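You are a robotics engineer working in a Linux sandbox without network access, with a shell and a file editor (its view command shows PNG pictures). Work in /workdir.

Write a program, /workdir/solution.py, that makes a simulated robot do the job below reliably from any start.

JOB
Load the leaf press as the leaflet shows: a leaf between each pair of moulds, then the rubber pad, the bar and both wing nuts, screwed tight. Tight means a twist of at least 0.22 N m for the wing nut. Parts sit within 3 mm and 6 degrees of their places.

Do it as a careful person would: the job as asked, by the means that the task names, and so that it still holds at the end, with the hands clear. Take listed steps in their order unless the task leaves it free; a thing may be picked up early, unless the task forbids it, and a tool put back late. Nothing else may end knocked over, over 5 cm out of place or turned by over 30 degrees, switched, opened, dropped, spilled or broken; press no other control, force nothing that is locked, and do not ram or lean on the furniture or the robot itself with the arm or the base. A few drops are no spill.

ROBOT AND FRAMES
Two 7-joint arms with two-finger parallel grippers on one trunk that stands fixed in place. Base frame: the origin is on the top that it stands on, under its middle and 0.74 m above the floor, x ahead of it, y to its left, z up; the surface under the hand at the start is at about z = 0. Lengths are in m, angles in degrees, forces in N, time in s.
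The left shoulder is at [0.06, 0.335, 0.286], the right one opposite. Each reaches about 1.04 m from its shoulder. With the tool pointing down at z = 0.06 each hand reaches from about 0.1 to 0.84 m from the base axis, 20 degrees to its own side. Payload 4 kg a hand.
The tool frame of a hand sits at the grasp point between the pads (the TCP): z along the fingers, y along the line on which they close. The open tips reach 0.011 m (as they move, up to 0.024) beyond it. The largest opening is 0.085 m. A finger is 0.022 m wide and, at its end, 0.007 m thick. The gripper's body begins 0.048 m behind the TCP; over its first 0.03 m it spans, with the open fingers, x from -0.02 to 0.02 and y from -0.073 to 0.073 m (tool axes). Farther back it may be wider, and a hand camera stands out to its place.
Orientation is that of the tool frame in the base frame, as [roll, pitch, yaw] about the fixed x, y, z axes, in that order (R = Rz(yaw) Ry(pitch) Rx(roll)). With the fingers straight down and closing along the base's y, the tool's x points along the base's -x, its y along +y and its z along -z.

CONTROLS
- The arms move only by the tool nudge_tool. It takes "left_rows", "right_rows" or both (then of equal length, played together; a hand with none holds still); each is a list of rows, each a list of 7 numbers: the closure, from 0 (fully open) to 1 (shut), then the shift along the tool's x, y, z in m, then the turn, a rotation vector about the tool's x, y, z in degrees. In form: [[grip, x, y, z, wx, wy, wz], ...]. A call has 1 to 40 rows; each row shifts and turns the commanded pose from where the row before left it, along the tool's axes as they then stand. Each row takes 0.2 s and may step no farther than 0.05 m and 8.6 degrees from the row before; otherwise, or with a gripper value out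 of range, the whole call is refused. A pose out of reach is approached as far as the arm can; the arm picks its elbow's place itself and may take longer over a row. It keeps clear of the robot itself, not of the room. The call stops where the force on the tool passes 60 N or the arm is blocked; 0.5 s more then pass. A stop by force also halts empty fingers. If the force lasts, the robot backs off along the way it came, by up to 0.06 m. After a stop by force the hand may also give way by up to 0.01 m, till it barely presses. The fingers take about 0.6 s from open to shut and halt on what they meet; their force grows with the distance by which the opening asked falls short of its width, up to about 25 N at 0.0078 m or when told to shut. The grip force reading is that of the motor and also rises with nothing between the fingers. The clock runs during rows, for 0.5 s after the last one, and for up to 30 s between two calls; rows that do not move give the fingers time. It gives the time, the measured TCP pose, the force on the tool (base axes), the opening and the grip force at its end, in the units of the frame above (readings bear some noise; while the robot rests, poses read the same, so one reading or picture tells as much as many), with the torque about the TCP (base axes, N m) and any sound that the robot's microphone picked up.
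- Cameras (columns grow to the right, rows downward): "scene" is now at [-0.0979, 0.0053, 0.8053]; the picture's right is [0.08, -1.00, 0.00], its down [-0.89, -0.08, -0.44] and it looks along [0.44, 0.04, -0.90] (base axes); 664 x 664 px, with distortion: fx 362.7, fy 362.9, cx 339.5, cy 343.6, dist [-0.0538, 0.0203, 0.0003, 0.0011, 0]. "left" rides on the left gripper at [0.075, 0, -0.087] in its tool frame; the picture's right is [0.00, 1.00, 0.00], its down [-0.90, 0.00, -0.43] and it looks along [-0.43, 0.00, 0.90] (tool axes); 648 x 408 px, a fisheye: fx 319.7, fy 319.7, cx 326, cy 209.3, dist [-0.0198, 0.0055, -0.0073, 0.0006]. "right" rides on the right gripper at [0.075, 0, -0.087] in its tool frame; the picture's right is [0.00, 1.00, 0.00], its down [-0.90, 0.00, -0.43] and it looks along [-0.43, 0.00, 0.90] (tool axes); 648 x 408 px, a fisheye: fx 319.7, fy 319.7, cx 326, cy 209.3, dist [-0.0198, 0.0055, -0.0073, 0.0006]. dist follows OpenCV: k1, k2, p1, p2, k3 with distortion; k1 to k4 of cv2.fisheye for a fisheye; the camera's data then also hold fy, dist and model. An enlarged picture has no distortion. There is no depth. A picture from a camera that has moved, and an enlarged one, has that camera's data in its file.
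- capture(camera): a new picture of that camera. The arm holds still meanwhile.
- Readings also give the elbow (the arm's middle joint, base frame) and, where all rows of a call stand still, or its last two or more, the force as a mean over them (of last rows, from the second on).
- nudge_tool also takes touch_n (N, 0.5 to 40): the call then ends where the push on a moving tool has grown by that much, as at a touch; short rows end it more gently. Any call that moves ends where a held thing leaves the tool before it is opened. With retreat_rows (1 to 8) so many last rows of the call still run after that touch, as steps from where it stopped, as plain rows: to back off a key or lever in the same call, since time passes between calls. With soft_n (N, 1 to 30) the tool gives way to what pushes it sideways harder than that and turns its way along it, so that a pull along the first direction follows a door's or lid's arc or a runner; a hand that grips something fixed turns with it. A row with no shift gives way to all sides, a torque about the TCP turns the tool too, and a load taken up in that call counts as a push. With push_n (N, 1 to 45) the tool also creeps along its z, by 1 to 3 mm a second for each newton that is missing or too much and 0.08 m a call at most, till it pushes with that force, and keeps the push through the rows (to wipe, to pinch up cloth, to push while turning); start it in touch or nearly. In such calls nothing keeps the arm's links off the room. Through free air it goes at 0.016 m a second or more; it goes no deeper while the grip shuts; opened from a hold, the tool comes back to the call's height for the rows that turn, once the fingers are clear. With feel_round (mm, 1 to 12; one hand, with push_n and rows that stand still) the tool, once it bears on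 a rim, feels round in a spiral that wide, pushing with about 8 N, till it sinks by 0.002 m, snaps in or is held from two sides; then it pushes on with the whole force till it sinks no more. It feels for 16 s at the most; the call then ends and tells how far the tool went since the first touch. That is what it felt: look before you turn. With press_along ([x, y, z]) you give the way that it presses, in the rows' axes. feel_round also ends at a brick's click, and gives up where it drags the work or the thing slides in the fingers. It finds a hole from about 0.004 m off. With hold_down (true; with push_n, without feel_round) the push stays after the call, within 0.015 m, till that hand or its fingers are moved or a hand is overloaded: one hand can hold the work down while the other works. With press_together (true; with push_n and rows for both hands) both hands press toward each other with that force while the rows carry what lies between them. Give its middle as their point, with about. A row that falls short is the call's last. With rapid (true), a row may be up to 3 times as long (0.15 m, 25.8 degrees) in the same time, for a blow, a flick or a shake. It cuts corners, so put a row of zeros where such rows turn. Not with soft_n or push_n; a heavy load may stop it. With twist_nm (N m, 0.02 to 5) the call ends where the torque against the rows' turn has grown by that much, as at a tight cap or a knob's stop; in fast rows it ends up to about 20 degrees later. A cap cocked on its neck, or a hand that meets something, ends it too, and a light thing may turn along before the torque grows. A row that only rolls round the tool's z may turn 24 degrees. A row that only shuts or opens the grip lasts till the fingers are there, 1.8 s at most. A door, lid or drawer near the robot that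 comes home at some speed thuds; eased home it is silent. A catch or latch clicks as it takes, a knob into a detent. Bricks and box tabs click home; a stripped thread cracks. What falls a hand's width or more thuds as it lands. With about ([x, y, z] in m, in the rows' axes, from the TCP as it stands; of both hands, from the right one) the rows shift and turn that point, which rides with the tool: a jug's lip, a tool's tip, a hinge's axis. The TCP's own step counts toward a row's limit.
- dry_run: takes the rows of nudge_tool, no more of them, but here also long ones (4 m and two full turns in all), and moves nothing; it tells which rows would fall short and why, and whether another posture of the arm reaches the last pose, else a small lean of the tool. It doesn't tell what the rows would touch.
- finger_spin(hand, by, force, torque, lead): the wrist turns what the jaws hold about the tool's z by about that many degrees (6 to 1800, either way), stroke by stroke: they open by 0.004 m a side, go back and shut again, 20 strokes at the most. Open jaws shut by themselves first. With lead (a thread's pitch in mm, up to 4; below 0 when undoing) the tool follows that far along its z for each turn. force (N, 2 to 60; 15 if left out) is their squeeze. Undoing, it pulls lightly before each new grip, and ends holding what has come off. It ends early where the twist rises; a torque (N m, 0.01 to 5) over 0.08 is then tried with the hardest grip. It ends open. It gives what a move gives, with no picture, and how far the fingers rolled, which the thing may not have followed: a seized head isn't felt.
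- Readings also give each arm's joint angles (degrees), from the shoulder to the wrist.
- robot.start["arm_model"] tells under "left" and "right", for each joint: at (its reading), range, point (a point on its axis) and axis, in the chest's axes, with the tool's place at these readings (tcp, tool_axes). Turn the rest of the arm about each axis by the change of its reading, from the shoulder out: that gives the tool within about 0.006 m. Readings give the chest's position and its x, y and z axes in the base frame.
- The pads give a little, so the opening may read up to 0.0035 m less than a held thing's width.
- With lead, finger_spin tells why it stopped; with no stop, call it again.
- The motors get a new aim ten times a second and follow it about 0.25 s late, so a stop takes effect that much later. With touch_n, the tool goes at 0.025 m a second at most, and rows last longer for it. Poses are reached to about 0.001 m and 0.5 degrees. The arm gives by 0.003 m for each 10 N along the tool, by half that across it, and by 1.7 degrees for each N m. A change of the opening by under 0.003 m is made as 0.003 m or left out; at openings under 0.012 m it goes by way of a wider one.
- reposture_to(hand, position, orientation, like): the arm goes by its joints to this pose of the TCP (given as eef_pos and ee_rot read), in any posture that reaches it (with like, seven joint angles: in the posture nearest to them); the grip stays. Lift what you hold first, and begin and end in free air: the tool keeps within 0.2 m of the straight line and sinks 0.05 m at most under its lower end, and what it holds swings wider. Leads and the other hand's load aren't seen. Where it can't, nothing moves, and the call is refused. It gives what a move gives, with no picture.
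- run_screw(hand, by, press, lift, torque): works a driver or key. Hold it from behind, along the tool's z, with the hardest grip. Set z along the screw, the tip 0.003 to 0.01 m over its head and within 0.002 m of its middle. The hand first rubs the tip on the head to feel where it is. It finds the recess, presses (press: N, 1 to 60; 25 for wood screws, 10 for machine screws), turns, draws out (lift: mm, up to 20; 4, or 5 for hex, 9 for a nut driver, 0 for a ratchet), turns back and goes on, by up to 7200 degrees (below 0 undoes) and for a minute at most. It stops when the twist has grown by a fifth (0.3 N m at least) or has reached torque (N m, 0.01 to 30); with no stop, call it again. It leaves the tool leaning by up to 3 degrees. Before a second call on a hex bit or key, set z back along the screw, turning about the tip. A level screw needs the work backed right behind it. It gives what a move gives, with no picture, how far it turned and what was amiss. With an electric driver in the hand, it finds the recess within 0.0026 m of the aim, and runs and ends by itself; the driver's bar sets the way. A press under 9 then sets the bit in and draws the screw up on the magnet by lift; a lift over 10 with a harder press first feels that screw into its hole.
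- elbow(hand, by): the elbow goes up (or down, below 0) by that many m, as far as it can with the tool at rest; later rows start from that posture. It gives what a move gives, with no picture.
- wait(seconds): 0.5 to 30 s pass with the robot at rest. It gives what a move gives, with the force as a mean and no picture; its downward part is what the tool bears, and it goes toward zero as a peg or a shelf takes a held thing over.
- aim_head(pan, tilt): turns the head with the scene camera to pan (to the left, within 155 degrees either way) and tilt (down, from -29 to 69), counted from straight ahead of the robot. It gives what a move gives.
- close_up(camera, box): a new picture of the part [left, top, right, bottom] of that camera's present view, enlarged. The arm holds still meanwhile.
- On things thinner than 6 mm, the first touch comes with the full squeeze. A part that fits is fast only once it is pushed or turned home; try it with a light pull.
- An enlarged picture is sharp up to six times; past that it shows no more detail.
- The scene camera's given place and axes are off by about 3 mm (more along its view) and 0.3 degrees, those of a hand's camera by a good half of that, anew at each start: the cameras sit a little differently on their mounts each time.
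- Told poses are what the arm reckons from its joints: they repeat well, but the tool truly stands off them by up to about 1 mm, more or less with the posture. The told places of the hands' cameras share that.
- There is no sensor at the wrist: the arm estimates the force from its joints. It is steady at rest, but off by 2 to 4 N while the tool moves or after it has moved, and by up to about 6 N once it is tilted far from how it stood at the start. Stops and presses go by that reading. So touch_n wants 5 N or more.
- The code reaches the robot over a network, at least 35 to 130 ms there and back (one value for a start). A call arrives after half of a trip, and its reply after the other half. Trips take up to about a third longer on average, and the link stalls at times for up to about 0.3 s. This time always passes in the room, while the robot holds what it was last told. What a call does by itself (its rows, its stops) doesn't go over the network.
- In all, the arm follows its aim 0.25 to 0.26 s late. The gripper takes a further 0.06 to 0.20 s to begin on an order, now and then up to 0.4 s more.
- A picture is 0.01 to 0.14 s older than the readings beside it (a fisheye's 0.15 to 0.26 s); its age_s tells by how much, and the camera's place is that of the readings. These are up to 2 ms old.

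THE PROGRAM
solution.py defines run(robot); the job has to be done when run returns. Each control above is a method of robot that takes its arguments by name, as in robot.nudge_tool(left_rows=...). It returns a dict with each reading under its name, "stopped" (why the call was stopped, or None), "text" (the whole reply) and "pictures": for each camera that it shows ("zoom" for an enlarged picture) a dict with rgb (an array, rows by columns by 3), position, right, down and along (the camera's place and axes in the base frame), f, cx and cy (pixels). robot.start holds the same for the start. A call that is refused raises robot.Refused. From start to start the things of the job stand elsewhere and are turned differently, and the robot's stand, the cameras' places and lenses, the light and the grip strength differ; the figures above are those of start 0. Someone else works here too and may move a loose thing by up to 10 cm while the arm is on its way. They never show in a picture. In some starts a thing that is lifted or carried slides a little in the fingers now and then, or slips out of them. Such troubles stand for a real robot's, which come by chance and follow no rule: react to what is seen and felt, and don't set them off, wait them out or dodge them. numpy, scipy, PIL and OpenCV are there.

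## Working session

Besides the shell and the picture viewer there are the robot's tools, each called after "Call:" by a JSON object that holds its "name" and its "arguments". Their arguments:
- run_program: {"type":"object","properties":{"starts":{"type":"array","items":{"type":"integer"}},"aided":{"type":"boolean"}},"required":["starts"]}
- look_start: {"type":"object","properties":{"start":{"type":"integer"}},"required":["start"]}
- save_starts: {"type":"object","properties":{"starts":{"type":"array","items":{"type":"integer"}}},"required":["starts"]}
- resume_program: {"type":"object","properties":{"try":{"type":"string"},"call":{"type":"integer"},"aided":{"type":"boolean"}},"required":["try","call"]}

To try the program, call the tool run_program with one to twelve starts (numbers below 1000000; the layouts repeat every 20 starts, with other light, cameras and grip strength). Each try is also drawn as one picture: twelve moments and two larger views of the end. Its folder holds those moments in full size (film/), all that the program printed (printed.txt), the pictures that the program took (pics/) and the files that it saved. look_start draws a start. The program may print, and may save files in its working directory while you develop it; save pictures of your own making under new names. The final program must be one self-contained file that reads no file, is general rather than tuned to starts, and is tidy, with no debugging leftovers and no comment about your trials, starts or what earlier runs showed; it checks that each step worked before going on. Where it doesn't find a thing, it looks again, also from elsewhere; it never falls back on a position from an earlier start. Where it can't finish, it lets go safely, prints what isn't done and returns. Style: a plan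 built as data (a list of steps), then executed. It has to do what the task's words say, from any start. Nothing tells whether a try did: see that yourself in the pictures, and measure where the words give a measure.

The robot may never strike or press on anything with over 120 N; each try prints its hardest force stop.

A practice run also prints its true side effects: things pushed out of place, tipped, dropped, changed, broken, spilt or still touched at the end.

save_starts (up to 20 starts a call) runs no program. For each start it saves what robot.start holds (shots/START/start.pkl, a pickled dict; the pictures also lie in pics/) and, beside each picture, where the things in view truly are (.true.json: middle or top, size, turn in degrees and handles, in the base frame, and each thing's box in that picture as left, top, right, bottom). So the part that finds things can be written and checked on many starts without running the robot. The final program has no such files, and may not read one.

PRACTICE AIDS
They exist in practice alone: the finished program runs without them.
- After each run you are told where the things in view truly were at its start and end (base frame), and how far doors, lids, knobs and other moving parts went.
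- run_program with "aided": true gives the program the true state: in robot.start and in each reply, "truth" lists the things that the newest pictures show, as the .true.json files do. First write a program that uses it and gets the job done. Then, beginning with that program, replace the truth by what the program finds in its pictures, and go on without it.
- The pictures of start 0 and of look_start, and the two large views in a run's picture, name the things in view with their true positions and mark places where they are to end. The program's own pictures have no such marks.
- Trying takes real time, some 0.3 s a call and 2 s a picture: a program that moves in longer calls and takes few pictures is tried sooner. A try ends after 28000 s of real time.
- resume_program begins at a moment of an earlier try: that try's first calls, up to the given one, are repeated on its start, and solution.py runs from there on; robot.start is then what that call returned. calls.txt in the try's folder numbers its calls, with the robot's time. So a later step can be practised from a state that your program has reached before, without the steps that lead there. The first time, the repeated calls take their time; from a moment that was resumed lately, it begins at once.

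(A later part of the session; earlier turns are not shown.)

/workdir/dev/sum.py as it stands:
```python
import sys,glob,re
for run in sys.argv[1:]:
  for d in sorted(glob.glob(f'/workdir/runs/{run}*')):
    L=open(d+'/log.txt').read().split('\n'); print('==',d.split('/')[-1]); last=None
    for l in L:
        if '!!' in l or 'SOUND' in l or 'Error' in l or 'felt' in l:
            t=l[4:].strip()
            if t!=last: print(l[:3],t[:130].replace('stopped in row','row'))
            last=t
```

Call:
{"name": "run_program", "arguments": {"starts": [20,30,32,33,34,35,36,38,39,57]}}

```text
start 20: the program ran to its end; ended at 1392 s after 755 calls; force stops 0; side effects: none; picture: runs/021_start20/film.png
truly, at the start (base frame, m): lower mould middle [0.224, 0.271, 0.011], turned -52.0 degrees; leaf blank middle [0.488, 0.383, 0.019], turned -89.0 degrees; upper mould middle [0.229, -0.201, 0.006], turned -118.0 degrees; lower mould middle [0.215, 0.387, 0.011], turned -84.0 degrees; leaf blank middle [0.488, 0.327, 0.019], turned -89.0 degrees; upper mould middle [0.206, -0.334, 0.006], turned -117.0 degrees; lower mould middle [0.409, 0.244, 0.011], turned 3.0 degrees; leaf blank middle [0.489, 0.271, 0.019], turned -89.0 degrees; upper mould middle [0.411, -0.197, 0.006], turned 178.0 degrees; lower mould middle [0.347, 0.387, 0.011], turned -85.0 degrees; leaf blank middle [0.489, 0.215, 0.019], turned -89.0 degrees; upper mould middle [0.355, -0.298, 0.006], turned -96.0 degrees; rubber pad middle [0.185, 0.028, 0.005], turned -104.0 degrees; press bar middle [0.494, -0.012, 0.008], turned -88.0 degrees; wing nut middle [0.516, -0.23, 0.012], turned -37.0 degrees; wing nut middle [0.44, -0.359, 0.01], turned 61.0 degrees
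truly, at the end (base frame, m): lower mould middle [0.338, 0.057, 0.027], turned -90.0 degrees; upper mould middle [0.338, 0.058, 0.036], turned 91.0 degrees; lower mould middle [0.337, -0.009, 0.027], turned 90.0 degrees; upper mould middle [0.337, -0.009, 0.036], turned 90.0 degrees; lower mould middle [0.338, 0.123, 0.027], turned -90.0 degrees; upper mould middle [0.337, 0.122, 0.036], turned -90.0 degrees; lower mould middle [0.337, -0.074, 0.027], turned -90.0 degrees; upper mould middle [0.337, -0.074, 0.036], turned -90.0 degrees; rubber pad middle [0.338, 0.024, 0.046], turned 90.0 degrees; press bar middle [0.339, 0.024, 0.059], turned 90.0 degrees; wing nut middle [0.338, 0.172, 0.08], turned -97.0 degrees; wing nut middle [0.476, -0.39, 0.008], turned 40.0 degrees; leaf rest middle [0.489, 0.299, 0.009], turned -89.0 degrees; green stock box middle [0.648, 0.474, 0.029], turned -88.0 degrees; leaflet middle [0.642, 0.024, 0.133], turned -90.0 degrees
seat lower mould 2: the lower mould is not held as it should be
put on the bar: the bar is no longer where it was
put on the bar: the bar is no longer where it was
put on the bar: the bar is no longer where it was
put on the right wing nut: the right hand was stopped on its way
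put on the right wing nut: the right hand fell short
put on the right wing nut: the right hand fell short
put on the right wing nut: the right hand fell short
Not done: put on the right wing nut; run down the right wing nut; tighten the left wing nut; tighten the right wing nut; make sure that the left wing nut is still tight

start 30: the program ran to its end; ended at 307 s after 182 calls; force stops 0; side effects: none; picture: runs/021_start30/film.png
truly, at the start (base frame, m): lower mould middle [0.256, 0.266, 0.011], turned -41.0 degrees; leaf blank middle [0.478, 0.403, 0.019], turned -97.0 degrees; upper mould middle [0.276, -0.211, 0.006], turned -118.0 degrees; lower mould middle [0.17, 0.364, 0.011], turned -89.0 degrees; leaf blank middle [0.471, 0.347, 0.019], turned -97.0 degrees; upper mould middle [0.263, -0.345, 0.006], turned -115.0 degrees; lower mould middle [0.359, 0.258, 0.011], turned -87.0 degrees; leaf blank middle [0.464, 0.292, 0.019], turned -97.0 degrees; upper mould middle [0.38, -0.226, 0.006], turned -86.0 degrees; lower mould middle [0.346, 0.369, 0.011], turned -77.0 degrees; leaf blank middle [0.456, 0.236, 0.019], turned -97.0 degrees; upper mould middle [0.347, -0.357, 0.006], turned 1.0 degrees; rubber pad middle [0.186, 0.024, 0.005], turned -71.0 degrees; press bar middle [0.46, -0.02, 0.008], turned -81.0 degrees; wing nut middle [0.46, -0.247, 0.01], turned -57.0 degrees; wing nut middle [0.541, -0.303, 0.012], turned 3.0 degrees
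truly, at the end (base frame, m): lower mould middle [0.339, 0.057, 0.027], turned -90.0 degrees; leaf blank middle [0.478, 0.403, 0.019], turned -97.0 degrees; upper mould middle [0.276, -0.211, 0.006], turned -118.0 degrees; lower mould middle [0.336, -0.009, 0.029], turned 90.0 degrees; leaf blank middle [0.471, 0.347, 0.019], turned -97.0 degrees; upper mould middle [0.263, -0.345, 0.006], turned -115.0 degrees; lower mould middle [0.338, 0.123, 0.027], turned -90.0 degrees; leaf blank middle [0.464, 0.292, 0.019], turned -97.0 degrees; upper mould middle [0.38, -0.226, 0.006], turned -86.0 degrees; lower mould middle [0.338, -0.074, 0.027], turned -90.0 degrees; leaf blank middle [0.456, 0.236, 0.019], turned -97.0 degrees; upper mould middle [0.347, -0.357, 0.006], turned 1.0 degrees; rubber pad middle [0.186, 0.024, 0.005], turned -71.0 degrees; press bar middle [0.46, -0.02, 0.008], turned -81.0 degrees; wing nut middle [0.46, -0.247, 0.01], turned -57.0 degrees; wing nut middle [0.541, -0.303, 0.012], turned 3.0 degrees
seat lower mould 2: the lower mould is no longer where it was
seat lower mould 4: the lower mould does not sit in its place
seat lower mould 4: no lower mould lies where it can be gripped
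seat lower mould 4: no lower mould lies where it can be gripped
seat lower mould 4: no lower mould lies where it can be gripped
Not done: seat lower mould 4; lay leaf 1; lay leaf 2; lay leaf 3; lay leaf 4; put on upper mould 1; put on upper mould 2; put on upper mould 3; put on upper mould 4; put on the rubber pad; put on the bar; put on the left wing nut; run down the left wing nut; put on the right wing nut; run down the right wing nut; tighten the left wing nut; tighten the right wing nut; make sure that the left wing nut is still tight

start 32: the program ran to its end; ended at 956 s after 575 calls; force stops 0; side effects: none; picture: runs/021_start32/film.png
truly, at the start (base frame, m): lower mould middle [0.197, 0.263, 0.011], turned -74.0 degrees; leaf blank middle [0.473, 0.387, 0.019], turned -91.0 degrees; upper mould middle [0.224, -0.204, 0.006], turned -76.0 degrees; lower mould middle [0.204, 0.354, 0.011], turned -128.0 degrees; leaf blank middle [0.472, 0.331, 0.019], turned -91.0 degrees; upper mould middle [0.266, -0.29, 0.006], turned -120.0 degrees; lower mould middle [0.378, 0.268, 0.011], turned -100.0 degrees; leaf blank middle [0.47, 0.275, 0.019], turned -91.0 degrees; upper mould middle [0.386, -0.24, 0.006], turned -85.0 degrees; lower mould middle [0.323, 0.348, 0.011], turned 101.0 degrees; leaf blank middle [0.469, 0.219, 0.019], turned -91.0 degrees; upper mould middle [0.398, -0.326, 0.006], turned -91.0 degrees; rubber pad middle [0.198, 0.032, 0.005], turned -104.0 degrees; press bar middle [0.49, -0.023, 0.008], turned -95.0 degrees; wing nut middle [0.538, -0.252, 0.01], turned -83.0 degrees; wing nut middle [0.503, -0.327, 0.012], turned 30.0 degrees
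truly, at the end (base frame, m): lower mould middle [0.337, 0.057, 0.027], turned -90.0 degrees; upper mould middle [0.338, -0.008, 0.036], turned 90.0 degrees; lower mould middle [0.338, -0.009, 0.027], turned 90.0 degrees; upper mould middle [0.337, 0.057, 0.036], turned -90.0 degrees; lower mould middle [0.338, 0.123, 0.027], turned 90.0 degrees; upper mould middle [0.337, 0.123, 0.036], turned 90.0 degrees; lower mould middle [0.338, -0.075, 0.027], turned 90.0 degrees; upper mould middle [0.338, -0.075, 0.036], turned -90.0 degrees; rubber pad middle [0.338, 0.025, 0.046], turned 90.0 degrees; press bar middle [0.337, 0.025, 0.059], turned 90.0 degrees; wing nut middle [0.39, -0.27, 0.012], turned -180.0 degrees; wing nut middle [0.338, 0.172, 0.08], turned 83.0 degrees; leaf rest middle [0.471, 0.303, 0.009], turned -91.0 degrees; green stock box middle [0.648, 0.474, 0.029], turned -88.0 degrees; leaflet middle [0.645, 0.037, 0.133], turned -89.0 degrees
put on the right wing nut: the right hand fell short
put on the right wing nut: the right hand fell short
put on the right wing nut: the right hand fell short
put on the right wing nut: the right hand fell short
clearing the hands: the right hand fell short
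Not done: put on the right wing nut; run down the right wing nut; tighten the left wing nut; tighten the right wing nut; make sure that the left wing nut is still tight

start 33: the program ran to its end; ended at 1393 s after 862 calls; force stops 0; side effects: none; picture: runs/021_start33/film.png
truly, at the start (base frame, m): lower mould middle [0.252, 0.174, 0.011], turned -111.0 degrees; leaf blank middle [0.483, 0.268, 0.019], turned -90.0 degrees; upper mould middle [0.214, -0.312, 0.006], turned -71.0 degrees; lower mould middle [0.175, 0.275, 0.011], turned -63.0 degrees; leaf blank middle [0.483, 0.212, 0.019], turned -90.0 degrees; upper mould middle [0.201, -0.407, 0.006], turned -110.0 degrees; lower mould middle [0.384, 0.138, 0.011], turned -108.0 degrees; leaf blank middle [0.483, 0.156, 0.019], turned -90.0 degrees; upper mould middle [0.385, -0.336, 0.006], turned -88.0 degrees; lower mould middle [0.353, 0.265, 0.011], turned -99.0 degrees; leaf blank middle [0.483, 0.1, 0.019], turned -90.0 degrees; upper mould middle [0.334, -0.423, 0.006], turned -84.0 degrees; rubber pad middle [0.205, -0.046, 0.005], turned -82.0 degrees; press bar middle [0.485, -0.106, 0.008], turned -89.0 degrees; wing nut middle [0.479, -0.304, 0.012], turned 5.0 degrees; wing nut middle [0.499, -0.376, 0.012], turned -20.0 degrees
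truly, at the end (base frame, m): lower mould middle [0.338, -0.043, 0.027], turned -90.0 degrees; upper mould middle [0.338, -0.11, 0.036], turned -90.0 degrees; lower mould middle [0.338, -0.109, 0.027], turned 90.0 degrees; upper mould middle [0.338, -0.043, 0.036], turned -90.0 degrees; lower mould middle [0.337, 0.023, 0.027], turned 90.0 degrees; upper mould middle [0.338, 0.023, 0.036], turned 91.0 degrees; lower mould middle [0.338, -0.175, 0.027], turned 90.0 degrees; upper mould middle [0.338, -0.175, 0.036], turned 91.0 degrees; rubber pad middle [0.337, -0.077, 0.046], turned 90.0 degrees; press bar middle [0.338, -0.077, 0.059], turned -90.0 degrees; wing nut middle [0.338, -0.224, 0.078], turned 0.0 degrees; wing nut middle [0.338, 0.072, 0.078], turned 76.0 degrees; green stock box middle [0.648, 0.374, 0.029], turned -88.0 degrees; leaf rest middle [0.483, 0.184, 0.009], turned -90.0 degrees; leaflet middle [0.635, -0.119, 0.133], turned -87.0 degrees
seat lower mould 4: the lower mould is no longer where it was
seat lower mould 4: the left hand was stopped on its way
put on the left wing nut: the right hand was stopped on its way
The press is loaded and both wing nuts are tight.

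start 34: the program ran to its end; ended at 1307 s after 814 calls; force stops 0; side effects: none; picture: runs/021_start34/film.png
truly, at the start (base frame, m): lower mould middle [0.197, 0.241, 0.011], turned -113.0 degrees; leaf blank middle [0.463, 0.419, 0.019], turned -88.0 degrees; upper mould middle [0.244, -0.223, 0.006], turned -79.0 degrees; lower mould middle [0.231, 0.362, 0.011], turned 16.0 degrees; leaf blank middle [0.465, 0.363, 0.019], turned -88.0 degrees; upper mould middle [0.205, -0.313, 0.006], turned 73.0 degrees; lower mould middle [0.31, 0.262, 0.011], turned -108.0 degrees; leaf blank middle [0.467, 0.307, 0.019], turned -88.0 degrees; upper mould middle [0.345, -0.217, 0.006], turned -98.0 degrees; lower mould middle [0.333, 0.347, 0.011], turned 113.0 degrees; leaf blank middle [0.469, 0.251, 0.019], turned -88.0 degrees; upper mould middle [0.392, -0.307, 0.006], turned -116.0 degrees; rubber pad middle [0.228, 0.026, 0.005], turned -96.0 degrees; press bar middle [0.462, -0.016, 0.008], turned -81.0 degrees; wing nut middle [0.521, -0.223, 0.012], turned -52.0 degrees; wing nut middle [0.508, -0.295, 0.01], turned -73.0 degrees
truly, at the end (base frame, m): lower mould middle [0.338, -0.008, 0.027], turned -90.0 degrees; upper mould middle [0.339, 0.057, 0.036], turned -90.0 degrees; lower mould middle [0.339, -0.075, 0.027], turned 90.0 degrees; upper mould middle [0.339, -0.008, 0.036], turned 90.0 degrees; lower mould middle [0.338, 0.057, 0.027], turned 90.0 degrees; upper mould middle [0.339, -0.075, 0.036], turned -90.0 degrees; lower mould middle [0.338, 0.124, 0.027], turned 90.0 degrees; upper mould middle [0.338, 0.124, 0.036], turned -90.0 degrees; rubber pad middle [0.337, 0.025, 0.046], turned -90.0 degrees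; press bar middle [0.338, 0.024, 0.059], turned 90.0 degrees; wing nut middle [0.338, 0.172, 0.078], turned 86.0 degrees; wing nut middle [0.338, -0.124, 0.078], turned 0.0 degrees; leaf rest middle [0.466, 0.335, 0.009], turned -88.0 degrees; leaflet middle [0.642, 0.126, 0.133], turned -88.0 degrees; green stock box middle [0.648, 0.474, 0.029], turned -88.0 degrees
seat lower mould 3: the fingers met something on the way to the lower mould
put on the right wing nut: the wing nut is not held as it should be
The press is loaded and both wing nuts are tight.

start 35: the program ran to its end; ended at 1433 s after 840 calls; force stops 0; side effects: none; picture: runs/021_start35/film.png
truly, at the start (base frame, m): lower mould middle [0.207, 0.31, 0.011], turned -86.0 degrees; leaf blank middle [0.47, 0.418, 0.019], turned -91.0 degrees; upper mould middle [0.178, -0.158, 0.006], turned -82.0 degrees; lower mould middle [0.271, 0.455, 0.011], turned 127.0 degrees; leaf blank middle [0.469, 0.362, 0.019], turned -91.0 degrees; upper mould middle [0.22, -0.247, 0.006], turned -61.0 degrees; lower mould middle [0.358, 0.318, 0.011], turned -93.0 degrees; leaf blank middle [0.468, 0.306, 0.019], turned -91.0 degrees; upper mould middle [0.347, -0.182, 0.006], turned -103.0 degrees; lower mould middle [0.375, 0.441, 0.011], turned 38.0 degrees; leaf blank middle [0.467, 0.25, 0.019], turned -91.0 degrees; upper mould middle [0.348, -0.289, 0.006], turned -90.0 degrees; rubber pad middle [0.235, 0.049, 0.005], turned -86.0 degrees; press bar middle [0.446, 0.034, 0.008], turned -85.0 degrees; wing nut middle [0.562, -0.221, 0.01], turned -116.0 degrees; wing nut middle [0.455, -0.264, 0.012], turned -28.0 degrees
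truly, at the end (base frame, m): lower mould middle [0.338, 0.042, 0.027], turned 90.0 degrees; upper mould middle [0.338, 0.107, 0.036], turned 90.0 degrees; lower mould middle [0.338, 0.107, 0.027], turned 90.0 degrees; upper mould middle [0.339, 0.042, 0.036], turned -90.0 degrees; lower mould middle [0.338, -0.025, 0.027], turned 90.0 degrees; upper mould middle [0.338, 0.173, 0.036], turned -90.0 degrees; lower mould middle [0.338, 0.173, 0.027], turned -90.0 degrees; upper mould middle [0.338, -0.024, 0.036], turned 90.0 degrees; rubber pad middle [0.338, 0.075, 0.046], turned -90.0 degrees; press bar middle [0.338, 0.075, 0.059], turned -90.0 degrees; wing nut middle [0.338, -0.074, 0.078], turned 0.0 degrees; wing nut middle [0.338, 0.222, 0.078], turned 75.0 degrees; leaf rest middle [0.468, 0.334, 0.009], turned -91.0 degrees; leaflet middle [0.639, 0.067, 0.133], turned -92.0 degrees; green stock box middle [0.648, 0.524, 0.029], turned -88.0 degrees
put on upper mould 2: the upper mould is not held as it should be
The press is loaded and both wing nuts are tight.

start 36: the program ran to its end; ended at 1189 s after 691 calls; force stops 0; side effects: none; picture: runs/021_start36/film.png
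truly, at the start (base frame, m): lower mould middle [0.226, 0.167, 0.011], turned -52.0 degrees; leaf blank middle [0.472, 0.281, 0.019], turned -96.0 degrees; upper mould middle [0.15, -0.255, 0.006], turned -72.0 degrees; lower mould middle [0.203, 0.266, 0.011], turned -117.0 degrees; leaf blank middle [0.467, 0.225, 0.019], turned -96.0 degrees; upper mould middle [0.257, -0.341, 0.006], turned -151.0 degrees; lower mould middle [0.349, 0.148, 0.011], turned -107.0 degrees; leaf blank middle [0.461, 0.169, 0.019], turned -96.0 degrees; upper mould middle [0.36, -0.317, 0.006], turned -86.0 degrees; lower mould middle [0.356, 0.287, 0.011], turned -50.0 degrees; leaf blank middle [0.455, 0.113, 0.019], turned -96.0 degrees; upper mould middle [0.38, -0.43, 0.006], turned -76.0 degrees; rubber pad middle [0.247, -0.068, 0.005], turned -89.0 degrees; press bar middle [0.497, -0.114, 0.008], turned -91.0 degrees; wing nut middle [0.433, -0.244, 0.01], turned -66.0 degrees; wing nut middle [0.444, -0.311, 0.012], turned 24.0 degrees
truly, at the end (base frame, m): lower mould middle [0.338, -0.042, 0.027], turned -90.0 degrees; upper mould middle [0.337, -0.109, 0.036], turned -90.0 degrees; lower mould middle [0.338, -0.109, 0.027], turned 90.0 degrees; upper mould middle [0.338, -0.042, 0.036], turned 90.0 degrees; lower mould middle [0.338, 0.022, 0.027], turned 90.0 degrees; upper mould middle [0.338, -0.176, 0.036], turned -90.0 degrees; lower mould middle [0.337, -0.176, 0.027], turned -90.0 degrees; upper mould middle [0.338, 0.023, 0.036], turned 90.0 degrees; rubber pad middle [0.338, -0.077, 0.047], turned 90.0 degrees; press bar middle [0.339, -0.076, 0.059], turned -90.0 degrees; wing nut middle [0.387, -0.346, 0.008], turned -177.0 degrees; wing nut middle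 [0.338, 0.072, 0.08], turned 70.0 degrees; green stock box middle [0.648, 0.374, 0.029], turned -88.0 degrees; leaf rest middle [0.464, 0.197, 0.009], turned -96.0 degrees; leaflet middle [0.649, -0.101, 0.133], turned -91.0 degrees
put on the rubber pad: the rubber pad is no longer where it was
put on the rubber pad: the rubber pad cannot be made out in the fingers
put on the right wing nut: the right hand was stopped on its way
put on the right wing nut: the left hand fell short
put on the right wing nut: the left hand fell short
put on the right wing nut: the left hand fell short
Not done: put on the right wing nut; run down the right wing nut; tighten the left wing nut; tighten the right wing nut; make sure that the left wing nut is still tight

start 38: the program ran to its end; ended at 439 s after 279 calls; force stops 0; side effects: none; picture: runs/021_start38/film.png
truly, at the start (base frame, m): lower mould middle [0.249, 0.144, 0.011], turned 119.0 degrees; leaf blank middle [0.486, 0.254, 0.019], turned -90.0 degrees; upper mould middle [0.174, -0.287, 0.006], turned -80.0 degrees; lower mould middle [0.138, 0.24, 0.011], turned -83.0 degrees; leaf blank middle [0.486, 0.198, 0.019], turned -90.0 degrees; upper mould middle [0.268, -0.363, 0.006], turned -87.0 degrees; lower mould middle [0.37, 0.176, 0.011], turned -86.0 degrees; leaf blank middle [0.486, 0.142, 0.019], turned -90.0 degrees; upper mould middle [0.382, -0.314, 0.006], turned -74.0 degrees; lower mould middle [0.385, 0.293, 0.011], turned -66.0 degrees; leaf blank middle [0.487, 0.086, 0.019], turned -90.0 degrees; upper mould middle [0.319, -0.451, 0.006], turned -8.0 degrees; rubber pad middle [0.229, -0.077, 0.005], turned -85.0 degrees; press bar middle [0.491, -0.157, 0.008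], turned -93.0 degrees; wing nut middle [0.388, -0.446, 0.01], turned -108.0 degrees; wing nut middle [0.576, -0.34, 0.012], turned 40.0 degrees
truly, at the end (base frame, m): lower mould middle [0.338, -0.043, 0.027], turned 90.0 degrees; leaf blank middle [0.339, -0.045, 0.029], turned -90.0 degrees; upper mould middle [0.174, -0.287, 0.006], turned -80.0 degrees; lower mould middle [0.337, -0.109, 0.027], turned 90.0 degrees; leaf blank middle [0.338, -0.175, 0.029], turned 91.0 degrees; upper mould middle [0.268, -0.363, 0.006], turned -87.0 degrees; lower mould middle [0.338, 0.023, 0.027], turned -90.0 degrees; leaf blank middle [0.338, -0.109, 0.029], turned -90.0 degrees; upper mould middle [0.382, -0.314, 0.006], turned -74.0 degrees; lower mould middle [0.338, -0.175, 0.027], turned -89.0 degrees; leaf blank middle [0.338, 0.022, 0.029], turned 90.0 degrees; upper mould middle [0.319, -0.451, 0.006], turned -8.0 degrees; rubber pad middle [0.229, -0.077, 0.005], turned -85.0 degrees; press bar middle [0.491, -0.157, 0.008], turned -93.0 degrees; wing nut middle [0.388, -0.446, 0.01], turned -108.0 degrees; wing nut middle [0.576, -0.34, 0.012], turned 40.0 degrees
put on upper mould 1: the upper mould is no longer where it was
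put on upper mould 1: the upper mould is no longer where it was
put on upper mould 1: the upper mould is no longer where it was
put on upper mould 1: the upper mould is no longer where it was
Not done: put on upper mould 1; put on upper mould 2; put on upper mould 3; put on upper mould 4; put on the rubber pad; put on the bar; put on the left wing nut; run down the left wing nut; put on the right wing nut; run down the right wing nut; tighten the left wing nut; tighten the right wing nut; make sure that the left wing nut is still tight

start 39: the program ran to its end; ended at 1472 s after 880 calls; force stops 0; side effects: none; picture: runs/021_start39/film.png
truly, at the start (base frame, m): lower mould middle [0.143, 0.089, 0.011], turned -89.0 degrees; leaf blank middle [0.483, 0.268, 0.019], turned -90.0 degrees; upper mould middle [0.207, -0.328, 0.006], turned -65.0 degrees; lower mould middle [0.145, 0.172, 0.011], turned -71.0 degrees; leaf blank middle [0.483, 0.212, 0.019], turned -90.0 degrees; upper mould middle [0.183, -0.417, 0.006], turned -94.0 degrees; lower mould middle [0.393, 0.177, 0.011], turned -84.0 degrees; leaf blank middle [0.483, 0.156, 0.019], turned -90.0 degrees; upper mould middle [0.343, -0.32, 0.006], turned -87.0 degrees; lower mould middle [0.276, 0.199, 0.011], turned -93.0 degrees; leaf blank middle [0.483, 0.1, 0.019], turned -90.0 degrees; upper mould middle [0.323, -0.449, 0.006], turned -70.0 degrees; rubber pad middle [0.247, -0.103, 0.005], turned -89.0 degrees; press bar middle [0.466, -0.132, 0.008], turned -89.0 degrees; wing nut middle [0.504, -0.356, 0.01], turned 174.0 degrees; wing nut middle [0.424, -0.502, 0.01], turned -111.0 degrees
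truly, at the end (base frame, m): lower mould middle [0.338, -0.175, 0.027], turned -90.0 degrees; leaf blank middle [0.339, 0.022, 0.029], turned -89.0 degrees; upper mould middle [0.337, -0.109, 0.036], turned -90.0 degrees; lower mould middle [0.338, -0.109, 0.027], turned 90.0 degrees; leaf blank middle [0.339, -0.174, 0.029], turned -90.0 degrees; upper mould middle [0.337, -0.043, 0.036], turned 90.0 degrees; lower mould middle [0.338, 0.023, 0.027], turned -90.0 degrees; leaf blank middle [0.338, -0.043, 0.029], turned 90.0 degrees; upper mould middle [0.338, -0.175, 0.036], turned -91.0 degrees; lower mould middle [0.338, -0.044, 0.027], turned 90.0 degrees; leaf blank middle [0.337, -0.109, 0.029], turned -90.0 degrees; upper mould middle [0.339, 0.022, 0.036], turned -90.0 degrees; rubber pad middle [0.338, -0.076, 0.046], turned -90.0 degrees; press bar middle [0.338, -0.077, 0.059], turned -90.0 degrees; wing nut middle [0.338, 0.072, 0.078], turned 76.0 degrees; wing nut middle [0.338, -0.224, 0.078], turned 180.0 degrees
The press is loaded and both wing nuts are tight.

start 57: the program ran to its end; ended at 1454 s after 857 calls; force stops 0; side effects: none; picture: runs/021_start57/film.png
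truly, at the start (base frame, m): lower mould middle [0.196, 0.284, 0.011], turned -82.0 degrees; leaf blank middle [0.444, 0.373, 0.019], turned -91.0 degrees; upper mould middle [0.172, -0.216, 0.006], turned -156.0 degrees; lower mould middle [0.225, 0.354, 0.011], turned -90.0 degrees; leaf blank middle [0.444, 0.317, 0.019], turned -91.0 degrees; upper mould middle [0.19, -0.347, 0.006], turned -116.0 degrees; lower mould middle [0.343, 0.25, 0.011], turned -104.0 degrees; leaf blank middle [0.443, 0.261, 0.019], turned -91.0 degrees; upper mould middle [0.351, -0.236, 0.006], turned -90.0 degrees; lower mould middle [0.328, 0.397, 0.011], turned -86.0 degrees; leaf blank middle [0.442, 0.205, 0.019], turned -91.0 degrees; upper mould middle [0.335, -0.317, 0.006], turned -64.0 degrees; rubber pad middle [0.152, 0.051, 0.005], turned -106.0 degrees; press bar middle [0.395, -0.02, 0.008], turned -84.0 degrees; wing nut middle [0.471, -0.197, 0.01], turned 177.0 degrees; wing nut middle [0.561, -0.204, 0.01], turned 134.0 degrees
truly, at the end (base frame, m): lower mould middle [0.289, -0.009, 0.027], turned -90.0 degrees; upper mould middle [0.289, 0.057, 0.036], turned 91.0 degrees; lower mould middle [0.289, 0.057, 0.027], turned -90.0 degrees; upper mould middle [0.289, -0.01, 0.036], turned -90.0 degrees; lower mould middle [0.288, 0.123, 0.027], turned 90.0 degrees; upper mould middle [0.288, 0.123, 0.036], turned 90.0 degrees; lower mould middle [0.288, -0.074, 0.027], turned 90.0 degrees; upper mould middle [0.288, -0.075, 0.036], turned 90.0 degrees; rubber pad middle [0.288, 0.025, 0.046], turned -90.0 degrees; press bar middle [0.288, 0.023, 0.059], turned 90.0 degrees; wing nut middle [0.288, 0.172, 0.078], turned -112.0 degrees; wing nut middle [0.288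, -0.124, 0.078], turned 180.0 degrees; leaf rest middle [0.443, 0.289, 0.009], turned -91.0 degrees; green stock box middle [0.598, 0.474, 0.029], turned -88.0 degrees; leaflet middle [0.596, 0.061, 0.133], turned -92.0 degrees
put on the right wing nut: the wing nut is not held as it should be
The press is loaded and both wing nuts are tight.
```

```bash
cd /workdir && ls && ls dev dev/src && wc -l dev/src/* && python3 dev/sum.py 021
```

```text
__pycache__
dev
pics
runs
shots
solution.py
start0
dev:
build.sh
calls.py
cam0.py
dbg.py
e1.py
e2.py
e3.py
ed.py
lib0.py
mont.py
press.pkl
rec.py
resume.py
src
sum.py
t_scene.py
v.py
x1.py
x10.py
x2.py
x3.py
x4.py
x5.py
x6.py
x7.py
x8.py
x9.py
xlib.py

dev/src:
a_geometry.py
b_parts.py
c_vision.py
d_find.py
e_arm.py
f_planner.py
g_bench.py
h_handling.py
i_steps.py
j_plan.py
  162 dev/src/a_geometry.py
  165 dev/src/b_parts.py
  201 dev/src/c_vision.py
  107 dev/src/d_find.py
  190 dev/src/e_arm.py
  144 dev/src/f_planner.py
  174 dev/src/g_bench.py
  218 dev/src/h_handling.py
  251 dev/src/i_steps.py
   62 dev/src/j_plan.py
 1674 total
== 021_start20
 54 !! seat lower mould 2: the lower mould is not held as it should be
 94 felt row 2 (left hand): it sank and bears again, or is held from two sides; the commanded pose is now the measured one 
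138 felt row 2 (left hand): it sank and bears again, or is held from two sides; the commanded pose is now the measured one 
370 felt row 2 (left hand): it sank and bears again, or is held from two sides; the commanded pose is now the measured one 
372 felt row 2 (left hand): it sank and bears again, or is held from two sides; the commanded pose is now the measured one 
388 !! put on the bar: the bar is no longer where it was
527 felt row 2 (right hand): it sank and bears again, or is held from two sides; the commanded pose is now the measured one
529 felt row 2 (right hand): it sank and bears again, or is held from two sides; the commanded pose is now the measured one
643 !! put on the right wing nut: the right hand was stopped on its way
679 !! put on the right wing nut: the right hand fell short
755 !! Not done: put on the right wing nut; run down the right wing nut; tighten the left wing nut; tighten the right wing nut; make s
== 021_start30
 48 !! seat lower mould 2: the lower mould is no longer where it was
133 !! seat lower mould 4: the lower mould does not sit in its place
150 !! seat lower mould 4: no lower mould lies where it can be gripped
182 !! Not done: seat lower mould 4; lay leaf 1; lay leaf 2; lay leaf 3; lay leaf 4; put on upper mould 1; put on upper mould 2; put o
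== 021_start32
543 !! put on the right wing nut: the right hand fell short
575 !! clearing the hands: the right hand fell short
575 !! Not done: put on the right wing nut; run down the right wing nut; tighten the left wing nut; tighten the right wing nut; make s
== 021_start33
 89 !! seat lower mould 4: the lower mould is no longer where it was
118 !! seat lower mould 4: the left hand was stopped on its way
397 felt row 2 (right hand): it sank and bears again, or is held from two sides; the commanded pose is now the measured one
452 !! put on the left wing nut: the right hand was stopped on its way
862 !! The press is loaded and both wing nuts are tight.
== 021_start34
 76 !! seat lower mould 3: the fingers met something on the way to the lower mould
363 felt row 2 (left hand): it sank and bears again, or is held from two sides; the commanded pose is now the measured one 
549 !! put on the right wing nut: the wing nut is not held as it should be
814 !! The press is loaded and both wing nuts are tight.
== 021_start35
277 !! put on upper mould 2: the upper mould is not held as it should be
413 felt row 2 (left hand): it sank and bears again, or is held from two sides; the commanded pose is now the measured one 
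446 felt row 2 (left hand): it sank and bears again, or is held from two sides; the commanded pose is now the measured one 
840 !! The press is loaded and both wing nuts are tight.
== 021_start36
332 !! put on the rubber pad: the rubber pad is no longer where it was
373 !! put on the rubber pad: the rubber pad cannot be made out in the fingers
464 felt row 2 (right hand): it sank and bears again, or is held from two sides; the commanded pose is now the measured one
601 !! put on the right wing nut: the right hand was stopped on its way
631 !! put on the right wing nut: the left hand fell short
691 !! Not done: put on the right wing nut; run down the right wing nut; tighten the left wing nut; tighten the right wing nut; make s
== 021_start38
217 !! put on upper mould 1: the upper mould is no longer where it was
279 !! Not done: put on upper mould 1; put on upper mould 2; put on upper mould 3; put on upper mould 4; put on the rubber pad; put on
== 021_start39
358 felt row 2 (right hand): it sank and bears again, or is held from two sides; the commanded pose is now the measured one
880 !! The press is loaded and both wing nuts are tight.
== 021_start57
328 felt row 2 (left hand): it sank and bears again, or is held from two sides; the commanded pose is now the measured one 
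537 !! put on the right wing nut: the wing nut is not held as it should be
857 !! The press is loaded and both wing nuts are tight.
```

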